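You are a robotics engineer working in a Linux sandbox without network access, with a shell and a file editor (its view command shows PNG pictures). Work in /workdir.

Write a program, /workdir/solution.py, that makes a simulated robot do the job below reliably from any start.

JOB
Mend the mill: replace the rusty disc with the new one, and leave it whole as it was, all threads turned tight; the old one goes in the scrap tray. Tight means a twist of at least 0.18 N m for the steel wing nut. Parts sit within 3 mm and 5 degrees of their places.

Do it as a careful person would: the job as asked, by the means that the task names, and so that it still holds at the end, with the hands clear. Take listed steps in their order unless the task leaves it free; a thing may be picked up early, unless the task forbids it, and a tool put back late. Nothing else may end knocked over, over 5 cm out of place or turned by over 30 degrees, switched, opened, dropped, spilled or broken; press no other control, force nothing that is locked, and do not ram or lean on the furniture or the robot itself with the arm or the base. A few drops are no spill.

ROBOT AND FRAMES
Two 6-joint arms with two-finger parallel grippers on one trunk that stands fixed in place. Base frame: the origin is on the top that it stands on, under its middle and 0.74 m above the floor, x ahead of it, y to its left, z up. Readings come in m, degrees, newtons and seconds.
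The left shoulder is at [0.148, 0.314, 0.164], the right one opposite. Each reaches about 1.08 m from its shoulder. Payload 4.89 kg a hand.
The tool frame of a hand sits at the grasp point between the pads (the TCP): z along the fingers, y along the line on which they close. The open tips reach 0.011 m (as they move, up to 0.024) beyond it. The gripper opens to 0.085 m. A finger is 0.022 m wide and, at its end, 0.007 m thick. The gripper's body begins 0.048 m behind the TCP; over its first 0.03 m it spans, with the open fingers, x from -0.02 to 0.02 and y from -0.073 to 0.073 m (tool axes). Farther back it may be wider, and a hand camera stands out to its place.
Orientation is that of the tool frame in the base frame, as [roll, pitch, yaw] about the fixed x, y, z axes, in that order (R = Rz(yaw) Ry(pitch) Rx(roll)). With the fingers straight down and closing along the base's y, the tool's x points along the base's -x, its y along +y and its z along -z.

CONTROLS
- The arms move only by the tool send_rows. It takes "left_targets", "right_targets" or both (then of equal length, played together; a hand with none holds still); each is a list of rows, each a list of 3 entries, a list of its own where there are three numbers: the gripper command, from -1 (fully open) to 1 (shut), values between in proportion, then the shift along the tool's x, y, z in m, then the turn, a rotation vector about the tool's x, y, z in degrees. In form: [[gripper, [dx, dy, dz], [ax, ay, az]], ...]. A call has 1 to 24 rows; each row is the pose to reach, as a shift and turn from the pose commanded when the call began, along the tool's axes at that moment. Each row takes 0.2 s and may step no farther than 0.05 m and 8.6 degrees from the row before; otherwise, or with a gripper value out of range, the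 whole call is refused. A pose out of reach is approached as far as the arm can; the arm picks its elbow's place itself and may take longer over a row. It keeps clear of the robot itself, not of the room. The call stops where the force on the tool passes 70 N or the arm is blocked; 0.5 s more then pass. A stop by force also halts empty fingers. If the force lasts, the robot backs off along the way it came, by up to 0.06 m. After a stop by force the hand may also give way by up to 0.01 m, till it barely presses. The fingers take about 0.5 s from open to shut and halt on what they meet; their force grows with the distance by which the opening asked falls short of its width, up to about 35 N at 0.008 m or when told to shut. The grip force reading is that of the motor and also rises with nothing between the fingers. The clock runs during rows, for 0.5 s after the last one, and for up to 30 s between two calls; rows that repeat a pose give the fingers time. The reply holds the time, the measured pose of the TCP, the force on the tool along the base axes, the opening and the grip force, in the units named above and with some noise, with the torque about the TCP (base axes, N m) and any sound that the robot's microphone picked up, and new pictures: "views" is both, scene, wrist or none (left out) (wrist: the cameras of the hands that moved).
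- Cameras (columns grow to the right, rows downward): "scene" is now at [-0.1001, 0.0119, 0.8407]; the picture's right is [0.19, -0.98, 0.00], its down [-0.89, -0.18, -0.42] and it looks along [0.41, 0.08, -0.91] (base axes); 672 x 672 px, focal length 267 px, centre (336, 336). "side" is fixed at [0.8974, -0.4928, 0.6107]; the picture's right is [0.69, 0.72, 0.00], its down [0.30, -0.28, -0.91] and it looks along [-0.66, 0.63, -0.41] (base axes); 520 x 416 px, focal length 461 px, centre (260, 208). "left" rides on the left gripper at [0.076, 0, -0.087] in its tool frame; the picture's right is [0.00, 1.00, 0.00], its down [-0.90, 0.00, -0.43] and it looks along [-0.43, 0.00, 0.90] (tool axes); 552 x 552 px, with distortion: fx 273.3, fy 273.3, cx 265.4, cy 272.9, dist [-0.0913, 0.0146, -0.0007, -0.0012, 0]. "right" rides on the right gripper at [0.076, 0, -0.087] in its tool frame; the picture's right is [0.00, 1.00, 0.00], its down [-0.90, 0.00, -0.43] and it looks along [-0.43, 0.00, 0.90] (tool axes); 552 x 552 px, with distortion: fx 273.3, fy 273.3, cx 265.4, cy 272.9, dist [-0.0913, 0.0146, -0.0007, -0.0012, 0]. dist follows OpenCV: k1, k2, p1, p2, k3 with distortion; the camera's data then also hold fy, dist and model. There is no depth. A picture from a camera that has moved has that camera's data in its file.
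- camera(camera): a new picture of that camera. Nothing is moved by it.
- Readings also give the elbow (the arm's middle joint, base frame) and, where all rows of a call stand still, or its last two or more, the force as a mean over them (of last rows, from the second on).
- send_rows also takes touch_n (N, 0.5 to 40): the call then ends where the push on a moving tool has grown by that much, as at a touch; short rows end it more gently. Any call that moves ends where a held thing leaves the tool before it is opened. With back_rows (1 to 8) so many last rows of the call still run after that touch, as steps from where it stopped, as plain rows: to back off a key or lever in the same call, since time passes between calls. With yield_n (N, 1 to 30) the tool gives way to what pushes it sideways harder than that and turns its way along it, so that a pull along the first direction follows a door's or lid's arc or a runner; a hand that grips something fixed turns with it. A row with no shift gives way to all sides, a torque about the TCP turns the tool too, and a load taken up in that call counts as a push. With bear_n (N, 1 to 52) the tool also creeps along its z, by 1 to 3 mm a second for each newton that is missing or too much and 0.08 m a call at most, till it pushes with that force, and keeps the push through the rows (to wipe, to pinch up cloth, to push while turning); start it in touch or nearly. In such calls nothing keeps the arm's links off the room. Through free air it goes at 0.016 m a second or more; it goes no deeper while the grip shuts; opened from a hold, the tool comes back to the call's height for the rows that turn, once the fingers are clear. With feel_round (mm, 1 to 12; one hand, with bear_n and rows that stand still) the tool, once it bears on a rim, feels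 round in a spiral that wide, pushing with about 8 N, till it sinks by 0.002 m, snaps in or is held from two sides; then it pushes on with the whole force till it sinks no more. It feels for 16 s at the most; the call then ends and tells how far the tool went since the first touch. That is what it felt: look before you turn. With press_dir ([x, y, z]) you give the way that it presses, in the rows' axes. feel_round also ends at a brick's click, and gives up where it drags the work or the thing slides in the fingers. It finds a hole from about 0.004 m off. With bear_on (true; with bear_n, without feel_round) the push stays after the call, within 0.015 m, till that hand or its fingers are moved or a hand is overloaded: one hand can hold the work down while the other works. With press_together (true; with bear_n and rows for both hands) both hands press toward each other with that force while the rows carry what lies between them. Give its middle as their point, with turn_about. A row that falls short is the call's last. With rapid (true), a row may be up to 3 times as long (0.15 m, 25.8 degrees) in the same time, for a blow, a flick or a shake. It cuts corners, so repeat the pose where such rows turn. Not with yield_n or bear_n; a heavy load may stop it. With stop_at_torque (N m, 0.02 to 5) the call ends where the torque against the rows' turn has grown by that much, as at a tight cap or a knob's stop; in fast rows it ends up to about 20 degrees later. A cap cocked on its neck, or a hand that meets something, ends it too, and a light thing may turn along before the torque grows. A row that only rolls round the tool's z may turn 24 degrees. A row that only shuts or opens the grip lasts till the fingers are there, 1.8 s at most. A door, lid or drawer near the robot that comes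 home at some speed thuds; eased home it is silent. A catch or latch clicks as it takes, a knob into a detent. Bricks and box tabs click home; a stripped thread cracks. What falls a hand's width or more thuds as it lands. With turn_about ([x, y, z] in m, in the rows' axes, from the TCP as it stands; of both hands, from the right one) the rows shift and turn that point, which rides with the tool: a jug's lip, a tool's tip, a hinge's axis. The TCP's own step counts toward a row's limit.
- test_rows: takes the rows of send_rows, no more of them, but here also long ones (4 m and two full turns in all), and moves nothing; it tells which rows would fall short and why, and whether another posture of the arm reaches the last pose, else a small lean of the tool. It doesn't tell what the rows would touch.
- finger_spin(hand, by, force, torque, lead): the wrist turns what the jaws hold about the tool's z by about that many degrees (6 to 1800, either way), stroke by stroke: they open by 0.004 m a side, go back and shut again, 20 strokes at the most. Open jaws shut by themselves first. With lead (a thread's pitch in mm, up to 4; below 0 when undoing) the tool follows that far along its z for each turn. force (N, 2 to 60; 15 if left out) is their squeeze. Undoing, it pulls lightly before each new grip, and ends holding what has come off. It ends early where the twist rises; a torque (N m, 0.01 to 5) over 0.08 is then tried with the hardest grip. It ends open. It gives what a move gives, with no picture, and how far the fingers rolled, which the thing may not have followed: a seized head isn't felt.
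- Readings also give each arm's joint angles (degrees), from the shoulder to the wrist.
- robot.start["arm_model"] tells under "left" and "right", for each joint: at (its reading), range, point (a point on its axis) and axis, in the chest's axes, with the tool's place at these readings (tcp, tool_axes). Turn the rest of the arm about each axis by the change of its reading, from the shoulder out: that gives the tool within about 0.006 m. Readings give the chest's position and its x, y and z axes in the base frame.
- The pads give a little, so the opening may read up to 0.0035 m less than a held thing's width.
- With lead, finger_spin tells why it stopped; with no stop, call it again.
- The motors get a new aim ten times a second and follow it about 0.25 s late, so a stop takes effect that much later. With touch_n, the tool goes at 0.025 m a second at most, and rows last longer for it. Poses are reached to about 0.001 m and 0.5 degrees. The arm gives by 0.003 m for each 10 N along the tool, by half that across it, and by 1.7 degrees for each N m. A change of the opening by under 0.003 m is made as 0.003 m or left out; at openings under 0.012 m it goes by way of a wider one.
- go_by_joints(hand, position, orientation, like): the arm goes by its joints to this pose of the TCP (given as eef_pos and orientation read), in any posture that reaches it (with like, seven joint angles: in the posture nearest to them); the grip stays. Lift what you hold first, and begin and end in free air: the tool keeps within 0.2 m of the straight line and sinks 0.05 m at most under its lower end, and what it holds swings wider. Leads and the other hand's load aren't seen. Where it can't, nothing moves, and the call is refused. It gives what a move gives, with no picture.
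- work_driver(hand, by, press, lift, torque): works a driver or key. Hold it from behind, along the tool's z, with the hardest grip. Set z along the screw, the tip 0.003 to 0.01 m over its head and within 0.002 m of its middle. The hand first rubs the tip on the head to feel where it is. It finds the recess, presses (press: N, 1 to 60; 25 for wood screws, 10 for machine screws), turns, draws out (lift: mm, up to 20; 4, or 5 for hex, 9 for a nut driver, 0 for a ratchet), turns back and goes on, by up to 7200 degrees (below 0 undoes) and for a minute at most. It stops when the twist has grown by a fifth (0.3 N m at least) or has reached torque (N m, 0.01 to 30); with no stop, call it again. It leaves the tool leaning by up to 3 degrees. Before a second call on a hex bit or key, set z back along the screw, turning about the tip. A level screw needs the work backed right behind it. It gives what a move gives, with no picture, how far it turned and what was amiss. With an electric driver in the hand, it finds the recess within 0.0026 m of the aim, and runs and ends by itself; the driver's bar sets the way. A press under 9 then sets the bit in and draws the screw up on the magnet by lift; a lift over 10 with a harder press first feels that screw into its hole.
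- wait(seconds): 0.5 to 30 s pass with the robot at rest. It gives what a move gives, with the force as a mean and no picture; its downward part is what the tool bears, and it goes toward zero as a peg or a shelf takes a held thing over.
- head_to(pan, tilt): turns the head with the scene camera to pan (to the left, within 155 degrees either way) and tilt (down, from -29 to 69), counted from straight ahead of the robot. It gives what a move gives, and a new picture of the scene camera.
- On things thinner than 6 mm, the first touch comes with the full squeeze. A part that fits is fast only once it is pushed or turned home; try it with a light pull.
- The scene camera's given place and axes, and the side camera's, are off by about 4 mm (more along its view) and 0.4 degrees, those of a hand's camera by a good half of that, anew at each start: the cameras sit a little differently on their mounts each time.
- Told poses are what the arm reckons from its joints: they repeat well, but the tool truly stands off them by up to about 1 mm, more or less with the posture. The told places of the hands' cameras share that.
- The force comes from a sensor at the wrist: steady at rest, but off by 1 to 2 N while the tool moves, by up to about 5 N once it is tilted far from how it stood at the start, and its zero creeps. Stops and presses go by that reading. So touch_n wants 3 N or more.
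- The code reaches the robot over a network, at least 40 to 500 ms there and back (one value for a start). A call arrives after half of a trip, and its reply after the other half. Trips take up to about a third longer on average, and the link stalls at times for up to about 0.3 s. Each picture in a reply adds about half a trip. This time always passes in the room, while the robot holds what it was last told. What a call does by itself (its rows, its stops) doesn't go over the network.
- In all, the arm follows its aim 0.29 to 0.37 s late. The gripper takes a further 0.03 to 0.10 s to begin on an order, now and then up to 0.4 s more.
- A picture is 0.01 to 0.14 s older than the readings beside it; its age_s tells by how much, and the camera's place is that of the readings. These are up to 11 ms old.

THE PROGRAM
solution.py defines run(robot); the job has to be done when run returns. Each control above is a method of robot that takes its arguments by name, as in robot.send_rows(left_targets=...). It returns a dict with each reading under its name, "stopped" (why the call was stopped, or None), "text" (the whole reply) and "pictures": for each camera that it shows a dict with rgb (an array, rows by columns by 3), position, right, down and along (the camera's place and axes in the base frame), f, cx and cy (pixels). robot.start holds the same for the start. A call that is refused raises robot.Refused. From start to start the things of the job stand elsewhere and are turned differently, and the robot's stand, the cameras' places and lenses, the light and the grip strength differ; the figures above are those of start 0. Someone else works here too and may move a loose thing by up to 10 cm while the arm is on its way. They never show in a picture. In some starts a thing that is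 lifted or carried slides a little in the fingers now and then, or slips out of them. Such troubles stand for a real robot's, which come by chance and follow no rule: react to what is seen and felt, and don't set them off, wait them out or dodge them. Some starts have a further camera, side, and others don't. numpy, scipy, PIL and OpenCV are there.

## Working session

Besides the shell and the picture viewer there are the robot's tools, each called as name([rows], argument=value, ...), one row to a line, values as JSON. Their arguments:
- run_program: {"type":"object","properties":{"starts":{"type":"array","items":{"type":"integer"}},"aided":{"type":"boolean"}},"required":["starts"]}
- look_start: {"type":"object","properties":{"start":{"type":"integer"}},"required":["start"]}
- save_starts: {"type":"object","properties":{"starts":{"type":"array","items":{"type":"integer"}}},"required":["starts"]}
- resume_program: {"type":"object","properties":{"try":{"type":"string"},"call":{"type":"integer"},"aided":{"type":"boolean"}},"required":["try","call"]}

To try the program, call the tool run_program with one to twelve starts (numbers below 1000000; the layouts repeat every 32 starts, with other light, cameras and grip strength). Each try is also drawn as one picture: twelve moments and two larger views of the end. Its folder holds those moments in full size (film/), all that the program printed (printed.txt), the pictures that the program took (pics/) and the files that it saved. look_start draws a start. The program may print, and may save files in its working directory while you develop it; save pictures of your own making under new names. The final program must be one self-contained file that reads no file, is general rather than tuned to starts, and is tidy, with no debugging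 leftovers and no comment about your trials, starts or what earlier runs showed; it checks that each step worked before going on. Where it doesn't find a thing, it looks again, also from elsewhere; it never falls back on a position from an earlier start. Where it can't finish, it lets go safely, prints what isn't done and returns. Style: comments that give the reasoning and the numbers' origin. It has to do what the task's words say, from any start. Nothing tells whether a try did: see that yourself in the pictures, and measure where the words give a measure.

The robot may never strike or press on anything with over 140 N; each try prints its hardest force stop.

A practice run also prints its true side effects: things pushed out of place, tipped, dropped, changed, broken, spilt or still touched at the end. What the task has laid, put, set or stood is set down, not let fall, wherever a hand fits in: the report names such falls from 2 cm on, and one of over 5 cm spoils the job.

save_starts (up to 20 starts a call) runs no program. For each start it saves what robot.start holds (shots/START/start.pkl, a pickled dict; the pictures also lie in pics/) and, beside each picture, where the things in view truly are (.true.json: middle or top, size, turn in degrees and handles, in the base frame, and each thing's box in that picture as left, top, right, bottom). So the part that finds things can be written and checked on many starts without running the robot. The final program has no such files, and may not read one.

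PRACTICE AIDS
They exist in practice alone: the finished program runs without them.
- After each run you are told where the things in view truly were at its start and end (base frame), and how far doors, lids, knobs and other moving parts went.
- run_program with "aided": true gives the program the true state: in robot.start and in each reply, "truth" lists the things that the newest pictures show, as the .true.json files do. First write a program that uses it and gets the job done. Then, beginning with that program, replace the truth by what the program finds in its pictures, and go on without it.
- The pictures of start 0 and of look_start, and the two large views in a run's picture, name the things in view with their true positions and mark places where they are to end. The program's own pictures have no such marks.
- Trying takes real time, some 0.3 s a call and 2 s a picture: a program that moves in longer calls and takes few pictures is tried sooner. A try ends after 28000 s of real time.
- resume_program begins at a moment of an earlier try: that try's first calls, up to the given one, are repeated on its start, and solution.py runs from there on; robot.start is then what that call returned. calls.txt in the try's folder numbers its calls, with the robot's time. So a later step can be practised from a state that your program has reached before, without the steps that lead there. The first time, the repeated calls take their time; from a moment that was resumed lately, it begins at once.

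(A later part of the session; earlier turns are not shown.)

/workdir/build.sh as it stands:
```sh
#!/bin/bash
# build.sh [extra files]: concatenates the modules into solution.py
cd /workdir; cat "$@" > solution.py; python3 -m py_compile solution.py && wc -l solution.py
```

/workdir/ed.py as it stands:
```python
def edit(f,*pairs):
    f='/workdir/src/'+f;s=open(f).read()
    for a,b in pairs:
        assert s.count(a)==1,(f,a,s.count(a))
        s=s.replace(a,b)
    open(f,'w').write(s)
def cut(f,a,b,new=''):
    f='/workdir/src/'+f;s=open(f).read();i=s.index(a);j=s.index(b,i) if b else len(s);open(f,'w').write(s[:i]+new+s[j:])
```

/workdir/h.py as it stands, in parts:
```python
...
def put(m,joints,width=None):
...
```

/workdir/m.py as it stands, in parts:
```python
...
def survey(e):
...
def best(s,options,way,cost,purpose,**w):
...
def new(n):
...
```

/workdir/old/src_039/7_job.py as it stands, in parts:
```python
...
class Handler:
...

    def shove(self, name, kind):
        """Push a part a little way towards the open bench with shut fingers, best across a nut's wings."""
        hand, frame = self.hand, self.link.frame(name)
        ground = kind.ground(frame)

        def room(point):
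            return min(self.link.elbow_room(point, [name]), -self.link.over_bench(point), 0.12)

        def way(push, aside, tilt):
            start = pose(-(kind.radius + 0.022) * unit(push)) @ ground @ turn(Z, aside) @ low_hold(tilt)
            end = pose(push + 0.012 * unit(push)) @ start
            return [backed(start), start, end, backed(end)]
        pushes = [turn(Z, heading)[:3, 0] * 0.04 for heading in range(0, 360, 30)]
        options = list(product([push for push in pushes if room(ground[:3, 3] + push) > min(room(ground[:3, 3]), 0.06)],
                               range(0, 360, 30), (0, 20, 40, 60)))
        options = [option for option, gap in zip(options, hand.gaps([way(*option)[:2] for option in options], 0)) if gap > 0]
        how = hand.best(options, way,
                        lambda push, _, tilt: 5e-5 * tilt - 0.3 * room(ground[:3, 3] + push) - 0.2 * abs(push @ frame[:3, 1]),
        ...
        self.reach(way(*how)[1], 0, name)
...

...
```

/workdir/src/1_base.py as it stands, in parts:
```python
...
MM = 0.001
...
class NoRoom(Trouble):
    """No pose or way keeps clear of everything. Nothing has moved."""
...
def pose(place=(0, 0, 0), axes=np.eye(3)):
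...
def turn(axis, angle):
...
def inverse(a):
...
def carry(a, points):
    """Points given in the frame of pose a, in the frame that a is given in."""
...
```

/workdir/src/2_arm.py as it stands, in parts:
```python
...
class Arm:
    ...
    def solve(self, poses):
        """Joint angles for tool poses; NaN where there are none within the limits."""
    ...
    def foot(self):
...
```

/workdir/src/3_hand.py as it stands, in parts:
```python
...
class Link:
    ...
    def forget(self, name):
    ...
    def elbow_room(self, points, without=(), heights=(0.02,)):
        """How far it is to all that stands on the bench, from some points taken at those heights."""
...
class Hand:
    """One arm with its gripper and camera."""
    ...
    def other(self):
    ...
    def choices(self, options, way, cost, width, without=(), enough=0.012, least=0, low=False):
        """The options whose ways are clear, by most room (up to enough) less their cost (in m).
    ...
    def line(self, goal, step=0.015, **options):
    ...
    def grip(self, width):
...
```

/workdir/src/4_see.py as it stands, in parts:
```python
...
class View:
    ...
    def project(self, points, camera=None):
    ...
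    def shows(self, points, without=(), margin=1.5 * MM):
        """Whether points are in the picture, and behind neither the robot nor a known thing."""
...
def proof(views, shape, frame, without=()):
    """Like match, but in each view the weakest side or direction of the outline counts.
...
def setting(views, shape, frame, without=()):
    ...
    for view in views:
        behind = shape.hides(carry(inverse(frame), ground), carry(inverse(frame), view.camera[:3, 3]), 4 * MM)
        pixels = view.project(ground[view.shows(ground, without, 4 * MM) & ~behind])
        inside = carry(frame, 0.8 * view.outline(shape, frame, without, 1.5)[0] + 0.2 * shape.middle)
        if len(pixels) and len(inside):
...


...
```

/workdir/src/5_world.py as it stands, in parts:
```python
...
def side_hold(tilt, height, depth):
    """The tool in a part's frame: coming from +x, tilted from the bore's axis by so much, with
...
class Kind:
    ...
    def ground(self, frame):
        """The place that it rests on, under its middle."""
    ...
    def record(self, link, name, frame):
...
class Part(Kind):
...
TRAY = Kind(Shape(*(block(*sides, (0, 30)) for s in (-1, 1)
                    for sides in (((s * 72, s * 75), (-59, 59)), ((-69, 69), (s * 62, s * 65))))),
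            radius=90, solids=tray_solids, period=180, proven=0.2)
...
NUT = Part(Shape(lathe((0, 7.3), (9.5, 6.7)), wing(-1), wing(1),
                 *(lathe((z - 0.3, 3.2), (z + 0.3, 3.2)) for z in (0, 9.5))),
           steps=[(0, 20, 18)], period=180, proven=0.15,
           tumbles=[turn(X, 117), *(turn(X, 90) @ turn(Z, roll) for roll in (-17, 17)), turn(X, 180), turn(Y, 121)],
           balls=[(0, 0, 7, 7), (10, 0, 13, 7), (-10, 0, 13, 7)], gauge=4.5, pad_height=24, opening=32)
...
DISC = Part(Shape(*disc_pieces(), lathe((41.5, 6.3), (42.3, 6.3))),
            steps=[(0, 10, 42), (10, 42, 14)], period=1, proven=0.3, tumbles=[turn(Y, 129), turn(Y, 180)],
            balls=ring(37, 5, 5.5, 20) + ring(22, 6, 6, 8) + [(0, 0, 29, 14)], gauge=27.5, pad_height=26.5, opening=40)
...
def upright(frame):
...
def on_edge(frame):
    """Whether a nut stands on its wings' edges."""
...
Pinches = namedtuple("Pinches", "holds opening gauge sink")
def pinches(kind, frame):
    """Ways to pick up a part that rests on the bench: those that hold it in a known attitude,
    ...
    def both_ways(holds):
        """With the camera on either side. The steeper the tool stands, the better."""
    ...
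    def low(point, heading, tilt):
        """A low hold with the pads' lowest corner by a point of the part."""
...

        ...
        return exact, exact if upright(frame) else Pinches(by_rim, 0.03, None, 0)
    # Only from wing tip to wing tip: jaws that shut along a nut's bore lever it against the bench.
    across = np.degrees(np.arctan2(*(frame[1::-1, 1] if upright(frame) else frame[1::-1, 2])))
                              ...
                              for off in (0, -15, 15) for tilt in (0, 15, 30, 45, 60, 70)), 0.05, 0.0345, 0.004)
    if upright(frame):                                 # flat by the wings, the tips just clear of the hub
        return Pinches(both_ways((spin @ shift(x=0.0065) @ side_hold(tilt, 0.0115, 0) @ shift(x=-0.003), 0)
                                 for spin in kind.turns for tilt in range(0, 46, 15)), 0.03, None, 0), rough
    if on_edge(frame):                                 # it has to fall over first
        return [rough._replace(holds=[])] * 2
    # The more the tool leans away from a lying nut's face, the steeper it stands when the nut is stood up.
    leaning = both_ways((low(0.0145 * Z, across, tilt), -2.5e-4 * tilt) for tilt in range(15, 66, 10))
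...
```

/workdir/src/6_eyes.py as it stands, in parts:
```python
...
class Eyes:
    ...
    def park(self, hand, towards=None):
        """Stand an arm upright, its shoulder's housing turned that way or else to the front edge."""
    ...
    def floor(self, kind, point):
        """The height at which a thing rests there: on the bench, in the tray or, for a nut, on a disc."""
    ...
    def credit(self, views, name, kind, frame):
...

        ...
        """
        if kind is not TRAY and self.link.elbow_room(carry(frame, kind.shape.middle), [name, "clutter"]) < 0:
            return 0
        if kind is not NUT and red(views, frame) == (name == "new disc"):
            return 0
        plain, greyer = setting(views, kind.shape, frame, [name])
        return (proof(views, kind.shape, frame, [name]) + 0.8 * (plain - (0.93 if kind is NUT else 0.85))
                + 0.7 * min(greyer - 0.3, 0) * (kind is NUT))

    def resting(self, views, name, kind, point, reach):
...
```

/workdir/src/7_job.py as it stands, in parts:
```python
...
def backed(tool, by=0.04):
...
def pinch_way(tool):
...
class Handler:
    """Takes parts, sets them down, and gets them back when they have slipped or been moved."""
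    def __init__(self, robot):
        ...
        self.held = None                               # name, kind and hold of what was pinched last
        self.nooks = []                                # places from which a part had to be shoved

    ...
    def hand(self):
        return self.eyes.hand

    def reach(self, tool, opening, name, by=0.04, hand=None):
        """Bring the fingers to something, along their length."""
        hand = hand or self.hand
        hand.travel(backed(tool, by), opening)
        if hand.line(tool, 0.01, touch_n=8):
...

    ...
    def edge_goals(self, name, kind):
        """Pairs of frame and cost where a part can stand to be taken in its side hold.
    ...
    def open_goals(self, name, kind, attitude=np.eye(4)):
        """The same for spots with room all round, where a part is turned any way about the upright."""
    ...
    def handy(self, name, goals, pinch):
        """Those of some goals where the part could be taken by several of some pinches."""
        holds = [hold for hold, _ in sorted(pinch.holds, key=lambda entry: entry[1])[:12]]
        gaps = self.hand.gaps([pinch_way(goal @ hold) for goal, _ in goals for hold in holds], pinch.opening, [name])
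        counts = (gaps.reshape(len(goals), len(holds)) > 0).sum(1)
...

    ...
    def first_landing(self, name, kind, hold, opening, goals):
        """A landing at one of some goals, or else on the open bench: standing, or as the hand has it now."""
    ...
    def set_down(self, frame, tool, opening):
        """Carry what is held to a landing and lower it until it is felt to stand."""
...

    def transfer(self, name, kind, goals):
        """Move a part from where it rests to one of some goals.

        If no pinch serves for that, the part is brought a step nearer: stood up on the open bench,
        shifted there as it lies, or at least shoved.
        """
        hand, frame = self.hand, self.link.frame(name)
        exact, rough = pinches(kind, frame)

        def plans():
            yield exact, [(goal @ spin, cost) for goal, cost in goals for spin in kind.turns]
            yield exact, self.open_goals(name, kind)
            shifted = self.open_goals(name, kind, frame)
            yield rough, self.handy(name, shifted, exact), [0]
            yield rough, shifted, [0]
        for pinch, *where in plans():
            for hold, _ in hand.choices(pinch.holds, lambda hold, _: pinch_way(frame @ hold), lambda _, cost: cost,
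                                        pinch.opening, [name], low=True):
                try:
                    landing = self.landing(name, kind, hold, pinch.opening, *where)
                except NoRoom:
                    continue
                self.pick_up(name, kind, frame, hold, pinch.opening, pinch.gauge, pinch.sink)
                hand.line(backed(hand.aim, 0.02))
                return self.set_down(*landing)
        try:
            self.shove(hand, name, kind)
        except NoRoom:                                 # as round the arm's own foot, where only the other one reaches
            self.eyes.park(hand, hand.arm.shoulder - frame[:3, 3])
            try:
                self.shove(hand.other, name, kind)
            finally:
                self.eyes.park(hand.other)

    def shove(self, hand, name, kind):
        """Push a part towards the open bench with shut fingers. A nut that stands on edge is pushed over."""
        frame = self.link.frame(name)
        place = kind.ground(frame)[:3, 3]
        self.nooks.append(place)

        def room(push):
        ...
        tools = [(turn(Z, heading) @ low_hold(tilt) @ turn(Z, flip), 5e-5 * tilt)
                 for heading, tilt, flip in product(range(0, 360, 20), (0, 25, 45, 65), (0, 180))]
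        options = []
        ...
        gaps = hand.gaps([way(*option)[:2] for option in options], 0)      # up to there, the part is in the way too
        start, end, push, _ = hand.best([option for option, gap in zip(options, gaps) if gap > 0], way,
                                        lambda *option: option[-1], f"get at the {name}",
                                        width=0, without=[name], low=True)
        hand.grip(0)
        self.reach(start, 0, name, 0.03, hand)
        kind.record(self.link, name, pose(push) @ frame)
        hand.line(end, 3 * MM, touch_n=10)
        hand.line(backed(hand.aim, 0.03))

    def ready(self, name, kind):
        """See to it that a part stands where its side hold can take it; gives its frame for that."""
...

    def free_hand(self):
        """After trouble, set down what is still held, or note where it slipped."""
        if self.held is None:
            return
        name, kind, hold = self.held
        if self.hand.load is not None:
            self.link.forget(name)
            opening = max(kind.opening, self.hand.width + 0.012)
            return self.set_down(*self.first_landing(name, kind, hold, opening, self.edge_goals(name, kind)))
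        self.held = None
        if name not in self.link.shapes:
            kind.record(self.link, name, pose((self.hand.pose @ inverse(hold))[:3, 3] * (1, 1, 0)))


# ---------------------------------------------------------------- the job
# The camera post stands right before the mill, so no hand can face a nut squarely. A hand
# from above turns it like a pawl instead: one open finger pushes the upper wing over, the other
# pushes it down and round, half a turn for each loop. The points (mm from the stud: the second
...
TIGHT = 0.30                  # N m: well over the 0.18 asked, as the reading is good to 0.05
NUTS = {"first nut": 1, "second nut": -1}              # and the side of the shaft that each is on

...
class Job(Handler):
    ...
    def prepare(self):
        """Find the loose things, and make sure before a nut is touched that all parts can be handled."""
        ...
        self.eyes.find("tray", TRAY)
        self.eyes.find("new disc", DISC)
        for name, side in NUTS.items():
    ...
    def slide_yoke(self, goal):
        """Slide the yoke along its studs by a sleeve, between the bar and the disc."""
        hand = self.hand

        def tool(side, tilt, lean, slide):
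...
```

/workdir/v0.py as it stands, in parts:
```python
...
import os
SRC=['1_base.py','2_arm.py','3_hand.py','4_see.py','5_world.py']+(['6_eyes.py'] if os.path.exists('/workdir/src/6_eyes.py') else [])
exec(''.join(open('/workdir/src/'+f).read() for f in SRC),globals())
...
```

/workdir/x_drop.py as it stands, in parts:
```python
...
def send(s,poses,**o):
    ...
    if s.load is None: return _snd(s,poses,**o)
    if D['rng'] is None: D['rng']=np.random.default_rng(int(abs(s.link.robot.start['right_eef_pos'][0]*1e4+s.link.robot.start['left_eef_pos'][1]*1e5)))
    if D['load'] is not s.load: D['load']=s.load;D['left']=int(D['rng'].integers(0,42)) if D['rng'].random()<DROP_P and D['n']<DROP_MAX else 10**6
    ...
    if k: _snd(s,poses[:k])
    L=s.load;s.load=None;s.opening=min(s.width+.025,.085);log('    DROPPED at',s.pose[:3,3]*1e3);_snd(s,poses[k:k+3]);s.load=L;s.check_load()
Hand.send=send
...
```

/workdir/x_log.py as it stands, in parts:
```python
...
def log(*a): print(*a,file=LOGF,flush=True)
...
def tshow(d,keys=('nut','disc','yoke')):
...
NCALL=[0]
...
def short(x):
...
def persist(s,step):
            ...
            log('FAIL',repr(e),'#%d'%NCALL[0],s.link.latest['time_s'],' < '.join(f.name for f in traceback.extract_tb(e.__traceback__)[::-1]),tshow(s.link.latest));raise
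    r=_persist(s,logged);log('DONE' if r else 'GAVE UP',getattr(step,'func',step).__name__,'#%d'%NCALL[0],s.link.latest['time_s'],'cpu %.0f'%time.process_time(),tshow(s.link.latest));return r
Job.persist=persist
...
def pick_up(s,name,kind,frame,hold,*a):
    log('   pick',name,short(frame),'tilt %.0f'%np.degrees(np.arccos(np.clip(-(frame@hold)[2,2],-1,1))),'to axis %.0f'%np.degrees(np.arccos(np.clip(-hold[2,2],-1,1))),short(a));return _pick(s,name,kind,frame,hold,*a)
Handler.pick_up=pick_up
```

```bash
cd /workdir; python3 - <<'E'
from ed import *
edit('4_see.py',
('''        pixels = view.project(ground[view.shows(ground, without, 4 * MM) & ~behind])
''','''        pixels = view.project(ground[view.shows(ground, without, 0.012) & ~behind])     # clear of others' shadows
'''))
edit('6_eyes.py',
('''        if kind is not TRAY and self.link.elbow_room(carry(frame, kind.shape.middle), [name, "clutter"]) < 0:
            return 0
''','''        middle = carry(frame, kind.shape.middle)
        if kind is not TRAY and self.link.elbow_room(middle, [name, "clutter"], [middle[2]]) < 0:
            return 0
'''),
('''        return (proof(views, kind.shape, frame, [name]) + 0.8 * (plain - (0.93 if kind is NUT else 0.85))
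                + 0.7 * min(greyer - 0.3, 0) * (kind is NUT))
''','''        ground = 0.4 * (plain - 0.93) + 0.7 * min(greyer - 0.3, 0) if kind is NUT else 0.8 * (plain - 0.85)
        return proof(views, kind.shape, frame, [name]) + ground
'''))
edit('5_world.py',
('''    if on_edge(frame):                                 # it has to fall over first
        return [rough._replace(holds=[])] * 2
''',''))
cut('7_job.py','    def transfer(self','    def shove(self','''    def transfer(self, name, kind, goals):
        """Move a part from where it rests to one of some goals, or at least a step nearer to that.

        Round the working arm's own foot only the other arm has room, so that one helps there.
        """
        frame, worker = self.link.frame(name), self.hand
        carries = [] if kind is NUT and on_edge(frame) else [partial(self.carry_off, goals=goals)]
        for move in (*carries, self.shove):
            if move(name, kind):
                return
            self.eyes.park(worker, worker.arm.shoulder - frame[:3, 3])
            self.helper = worker.other
            moved = move(name, kind)
            self.free_hand()
            if moved:
                return
        raise NoRoom(f"there is no room to get at the {name}")

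    def carry_off(self, name, kind, goals):
        """Carry a part to one of some goals; False if no pinch has room.

        If none serves for those goals, it is stood up on the open bench, or shifted there as it lies.
        """
        hand, frame = self.hand, self.link.frame(name)
        exact, rough = pinches(kind, frame)

        def plans():
            yield exact, [(goal @ spin, cost) for goal, cost in goals for spin in kind.turns]
            yield exact, self.open_goals(name, kind)
            shifted = self.open_goals(name, kind, frame)
            yield rough, self.handy(name, shifted, exact), [0]
            yield rough, shifted, [0]
        for pinch, *where in plans():
            for hold, _ in hand.choices(pinch.holds, lambda hold, _: pinch_way(frame @ hold), lambda _, cost: cost,
                                        pinch.opening, [name], low=True):
                try:
                    landing = self.landing(name, kind, hold, pinch.opening, *where)
                except NoRoom:
                    continue
                self.pick_up(name, kind, frame, hold, pinch.opening, pinch.gauge, pinch.sink)
                hand.line(backed(hand.aim, 0.02))
                self.set_down(*landing)
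                return True
        return False

''')
edit('7_job.py',
('''        self.nooks = [] ''','''        self.helper = None                             # the other hand, while it helps out
        self.nooks = [] '''),
('''        return self.eyes.hand

    def reach(self, tool, opening, name, by=0.04, hand=None):''','''        return self.helper or self.eyes.hand

    def reach(self, tool, opening, name, by=0.04):'''),
('''        hand = hand or self.hand
''','''        hand = self.hand
'''),
('''where the part could be taken by several of some pinches."""
        holds = [hold for hold, _ in sorted(pinch.holds, key=lambda entry: entry[1])[:12]]
        gaps = self.hand.gaps(''','''where the working hand could take the part by several of some pinches."""
        hand, holds = self.eyes.hand, [hold for hold, _ in sorted(pinch.holds, key=lambda entry: entry[1])[:12]]
        gaps = hand.gaps('''),
('''    def shove(self, hand, name, kind):
        """Push a part towards the open bench with shut fingers. A nut that stands on edge is pushed over."""
        frame = self.link.frame(name)
''','''    def shove(self, name, kind):
        """Push a part towards the open bench with shut fingers; False if they have no room.

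        A nut that stands on edge is pushed over.
        """
        hand, frame = self.hand, self.link.frame(name)
'''),
('''        start, end, push, _ = hand.best([option for option, gap in zip(options, gaps) if gap > 0], way,
                                        lambda *option: option[-1], f"get at the {name}",
                                        width=0, without=[name], low=True)
        hand.grip(0)
        self.reach(start, 0, name, 0.03, hand)
        kind.record(self.link, name, pose(push) @ frame)
        hand.line(end, 3 * MM, touch_n=10)
        hand.line(backed(hand.aim, 0.03))
''','''        for start, end, push, _ in hand.choices([option for option, gap in zip(options, gaps) if gap > 0], way,
                                                lambda *option: option[-1], 0, [name], low=True):
            hand.grip(0)
            self.reach(start, 0, name, 0.03)
            kind.record(self.link, name, pose(push) @ frame)
            hand.line(end, 3 * MM, touch_n=10)
            hand.line(backed(hand.aim, 0.03))
            return True
        return False
'''))
cut('7_job.py','    def free_hand(self','\n\n# ---------------------------------------------------------------- the job','''    def free_hand(self):
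        """Set down what is still held, or note where it slipped; a helper stands aside again."""
        if self.held is not None:
            name, kind, hold = self.held
            if self.hand.load is not None:
                self.link.forget(name)
                opening = max(kind.opening, self.hand.width + 0.012)
                self.set_down(*self.first_landing(name, kind, hold, opening, self.edge_goals(name, kind)))
            elif name not in self.link.shapes:
                kind.record(self.link, name, pose((self.hand.pose @ inverse(hold))[:3, 3] * (1, 1, 0)))
            self.held = None
        if self.helper is not None:
            self.eyes.park(self.helper)
            self.helper = None
''')
E
cat > dm2.py <<'E'
# recovery map with the real transfer logic: dm2.py layout x0 x1 y0 y1 step [stored]
from m import *
n=int(sys.argv[1]);LOOK[0]=False;rng=np.random.default_rng(n+int(float(sys.argv[6])*1e4))
job,mm=new(n);job.eyes.survey();job.prepare();link=job.link;e=job.eyes;job.ready('new disc',DISC)
if 'D' not in sys.argv[7]: link.forget('new disc')
W=job.hand;home=W.joints;oh=W.other.joints;sg=-np.sign(W.arm.shoulder[1])
link.forget('second nut');link.forget('first nut')
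if 'N' in sys.argv[7]: NUT.record(link,'second nut',pose(carry(e.bench,(-.09,0,0))*(1,0,0)+(0,-.22*sg,0)))
name,kind='first nut',NUT
up=[r for r in NUT.rests if upright(r)];ly=[r for r in NUT.rests if abs(r[2,1])>.5]
def travel(s,g,o=None):
    put(mm,{s.name:s.arm.solve(g)[0]});link.latest=mm.d;s.aim=g
Hand.travel=travel;Hand.route=lambda *a:[np.eye(4)];Hand.allows=lambda *a:True
R=[]
class Stop(Exception): pass
def pick_up(s,name,kind,frame,hold,o,g,sink): R.append(('#' if s.helper is None else 'O'));raise Stop
def reach(s,*a): R.append('s' if s.helper is None else 'S');raise Stop
Handler.pick_up=pick_up;Handler.reach=reach
x0,x1,y0,y1,st=map(float,sys.argv[2:7]);print('      y from',y0,'to',y1)
for x in np.arange(x0,x1,st):
    rows=['','']
    for y in np.arange(y0,y1,st):
        for i,rests in enumerate((up,ly)):
            put(mm,{W.name:home,W.other.name:oh});link.latest=mm.d;job.helper=None;job.nooks=[]
            for h in link.hands.values(): h.aim=h.pose
            p=np.array([x if sg>0 else .2-x,y*sg,0]);link.forget(name)
            if link.elbow_room(p,[name],[.007])<.012: rows[i]+=' ';continue
            kind.record(link,name,pose(p+Z*e.floor(kind,p))@rests[rng.integers(len(rests))]);R.clear()
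            try: job.transfer(name,kind,[])
            except Stop: rows[i]+=R[-1]
            except Trouble: rows[i]+='X'
    print('%5.2f'%x,rows[0],'|',rows[1],flush=True)
E
export OMP_NUM_THREADS=1; (time python3 dm2.py 1 -.07 .23 -.55 -.24 .025 N > /tmp/o1.txt) 2>&1 | grep real & (time python3 dm2.py 1 -.07 .28 -.22 .16 .025 N > /tmp/o2.txt) 2>&1 | grep real; wait; cat /tmp/o1.txt /tmp/o2.txt
```

```text
real	4m58.230s
real	6m57.103s
      y from -0.55 to -0.24
-0.07 ############# | #######s#####
-0.05 s###ss####### | ##sssOss#####
-0.02 ###sX OOO#### | ssssX Sss#O##
 0.01 sXX     O#### | XXX     OO###
 0.03 #XX      O### | XXX      Os##
 0.05 XX       O### | XX       s###
 0.08 XXX      s### | XXX      s###
 0.11 ssX     S#### | ssX     SO###
 0.13 sssX   SO#### | #ssX   SOs###
 0.15 #s#OOOO###### | s#sssOO#O####
 0.18 #s########### | ssOOss#######
 0.21 ss########### | ss##O########
 0.23 ############# | s#O##O#######
      y from -0.22 to 0.16
-0.07 #######OSss##### | ########sss#O###
-0.05 ######O#   s#### | #s####Os   s####
-0.02   ####O     #### |   ###O#     ####
 0.01   #####     #### |   ####s     s###
 0.03 ######O    s###O | #####OO    ss##s
 0.05 #######O  Xs##O  | #####OOX  Xs#Os 
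 0.08 #######OSS#s##   | ####OOOsSXss##  
 0.11 #######OXXX###s  | #####O#sXXXs##s 
 0.13 ######OOSXX####  | ######ssSXXss#s 
 0.15 #######     ###O | ######O     ss#s
 0.18 #######     s### | #######     O#ss
 0.21 #######     ##O# | #######     Os#s
 0.23 #######     XSOS | ######s     XSsS
 0.26 #######     OSXO | #######     XOSS
```

```bash
cd /workdir; python3 - <<'E'
from ed import *
cut('5_world.py','    # Only from wing tip to wing tip','    if upright(frame):                                 # flat by','''    # A lying nut is taken from wing tip to wing tip only: jaws that shut along its bore lever it
    # against the bench. A standing one may also be taken askew, as it then turns flat between them.
    across = np.degrees(np.arctan2(*(frame[1::-1, 1] if upright(frame) else frame[1::-1, 2])))
    offs, gauge = ((0, -15, 15, -50, 50, -70, 70), None) if upright(frame) else ((0, -15, 15), 0.0345)
    rough = Pinches(both_ways((low(0.013 * Z, across + side + off, tilt), 2e-4 * abs(off)) for side in (0, 180)
                              for off in offs for tilt in (0, 15, 30, 45, 60, 70)), 0.05, gauge, 0.004)
''')
edit('7_job.py',('(0, 25, 45, 65), (0, 180))]','(0, 25, 45, 62, 75), (0, 180))]'))
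E
export OMP_NUM_THREADS=1; (time python3 dm2.py 1 -.03 .16 -.40 -.29 .015 N > /tmp/o1.txt) 2>&1 | grep real & (time python3 dm2.py 1 .05 .15 -.08 .081 .016 N > /tmp/o2.txt) 2>&1 | grep real; wait; cat /tmp/o1.txt /tmp/o2.txt
```

```text
real	3m41.314s
real	6m22.928s
      y from -0.4 to -0.29
-0.03 OO###### | ss#OO###
-0.01  SOO#### |  SsOs###
 0.00    SO### |    SO###
 0.01     O### |     s###
 0.03     OO## |     SsOO
 0.04      O## |      ss#
 0.06      O## |      s##
 0.07      s## |      ss#
 0.09     SO## |     Ss##
 0.11     sO## |     ssO#
 0.12    Ss### |    Sss##
 0.13  OOO#### |  SsOOs##
 0.15 OO###### | SsssO###
      y from -0.08 to 0.081
 0.05 ##X     X## | O#X     Xs#
 0.07 ###OXXXX### | O#sSXXXssss
 0.08 ###OSS##### | OOssSSXss##
 0.10 ###OSSX#### | #Os#SSXX###
 0.11 ##OOXXX#### | O#ssXXX####
 0.13 #OOSXXXs### | sssSXXX####
 0.15 #O       ## | #s       ss
```

```bash
cd /workdir
cat > x_test.py <<'E'


# development only: drops parts near tight places and gets them back
_shove=Handler.shove
def shove(s,name,kind):
    f=s.link.frame(name);r=_shove(s,name,kind)
    log('   SHOVE',s.hand.name,r,name,short(kind.ground(f)),'up %.2f'%f[2,2],*(('->',short(kind.ground(s.link.frame(name))),'tilt %.0f'%np.degrees(np.arccos(-s.hand.aim[2,2]))) if r else ()),'#%d'%NCALL[0],s.link.latest['time_s']);return r
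Handler.shove=shove
_co=Handler.carry_off
def carry_off(s,name,kind,goals):
    t=time.process_time();r=_co(s,name,kind,goals);log('   CARRY',s.hand.name,r,'cpu %.0f'%(time.process_time()-t),s.link.latest['time_s']);return r
Handler.carry_off=carry_off
def run(robot):
    job=Job(robot);link=job.link;rng=np.random.default_rng(int(abs(robot.start['right_eef_pos'][0]*1e4+robot.start['left_eef_pos'][1]*1e5)))
    for step in (job.eyes.survey,job.prepare,lambda:job.ready('new disc',DISC),partial(job.undo_nut,'first nut')):
        if not job.persist(step): return
    hand=job.hand;foot=hand.arm.shoulder*(1,1,0);sg=np.sign(foot[1]);res=[];first=rng.integers(3)
    for i in range(8):
        name,kind=('first nut',NUT) if i!=3 else ('new disc',DISC)
        if link.latest['time_s']>1000: break
        def drop():
            job.pick_up(name,kind,job.ready(name,kind),job.holds[name],kind.opening,kind.gauge);hand.move(.02*Z)
            P=[];extra=kind.radius-.018
            while len(P)<14:
                if (i+first)%3:
                    a=np.radians(rng.uniform(-55,55));p=foot+(rng.uniform(.09,.105)+extra+.0015*len(P))*np.array([np.sin(a),-sg*np.cos(a),0])
                else:
                    p=carry(job.eyes.mill,(-.125,rng.uniform(-.11,.11),rng.uniform(-.2,.04)))
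                    if not .018+extra<link.elbow_room(p,[name],[.007])<.04+extra or link.elbow_room(p,[name],[.11])<0: continue
                P.append(p+Z*rng.uniform(.035+extra,.06+extra))
            T=[(pose(p)@turn(Z,a)@side_hold(t,0,.024)@turn(Z,f),k*.01+1e-5*t+.002*rng.random()) for k,p in enumerate(P) for a in range(0,360,30) for t in (0,25,45,65) for f in(0,180)]
            tool,_=hand.best(T,lambda t,c:[t,backed(t)],lambda t,c:c,'look',width=hand.width+.025,least=.005)
            L=hand.load;hand.load=None if kind is NUT else L;hand.travel(backed(tool));hand.line(tool,touch_n=8);hand.load=None;hand.grip(hand.width+.02);log('    DROPPED at',tool[:3,3]*1e3);job.free_hand();hand.line(backed(hand.aim))
        try: job.free_hand();drop()
        except Trouble as e: log('TEST',repr(e),'#%d'%NCALL[0],tshow(link.latest));res.append('T')
        ok=False
        for k in range(3):
            link.doubt=.003*k
            try: job.free_hand();job.ready(name,kind);ok=True;break
            except Trouble as e:
                log('FAIL',repr(e),'#%d'%NCALL[0],tshow(link.latest));res.append('f')
                if link.latest['time_s']>1250: break
        res.append('ok' if ok else 'LOST');log('CYCLE',i,ok,link.latest['time_s'])
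        if not ok: break
    print(res)
E
export OMP_NUM_THREADS=1; python3 m.py 0 & python3 m.py 16; wait; ./build.sh src/*.py x_log.py x_test.py
```

```text
0 0.1 t 562 cpu 27 handle:75,0,17|15 handle:75,0,17|15 handle:66,0,13|6 set:(0.20 0.02),0|18 set:(0.20 0.10),0|11 turn:0|7 set:(0.22 0.16),0|12 turn:-15|7 slide:-1,75,0|6 set:(0.14 -0.12),10|12 slide:-1,75,0|6 turn:0|7 tighten:10,10,-6|10 turn:15|7 tighten:40,10,-6|10
16 0.1 t 618 cpu 53 handle:75,10,17|15 handle:83,25,7|5 handle:72,16,13|5 set:(-0.00 -0.14),0|21 set:(-0.00 -0.22),0|12 turn:0|7 set:(-0.00 -0.28),0|12 turn:-5|2 slide:-1,85,-15|7 set:(0.09 0.21),20|1 slide:-1,85,-15|7 turn:5|7 tighten:15,10,-6|9 turn:15|7 tighten:40,10,-6|10
2230 solution.py
```

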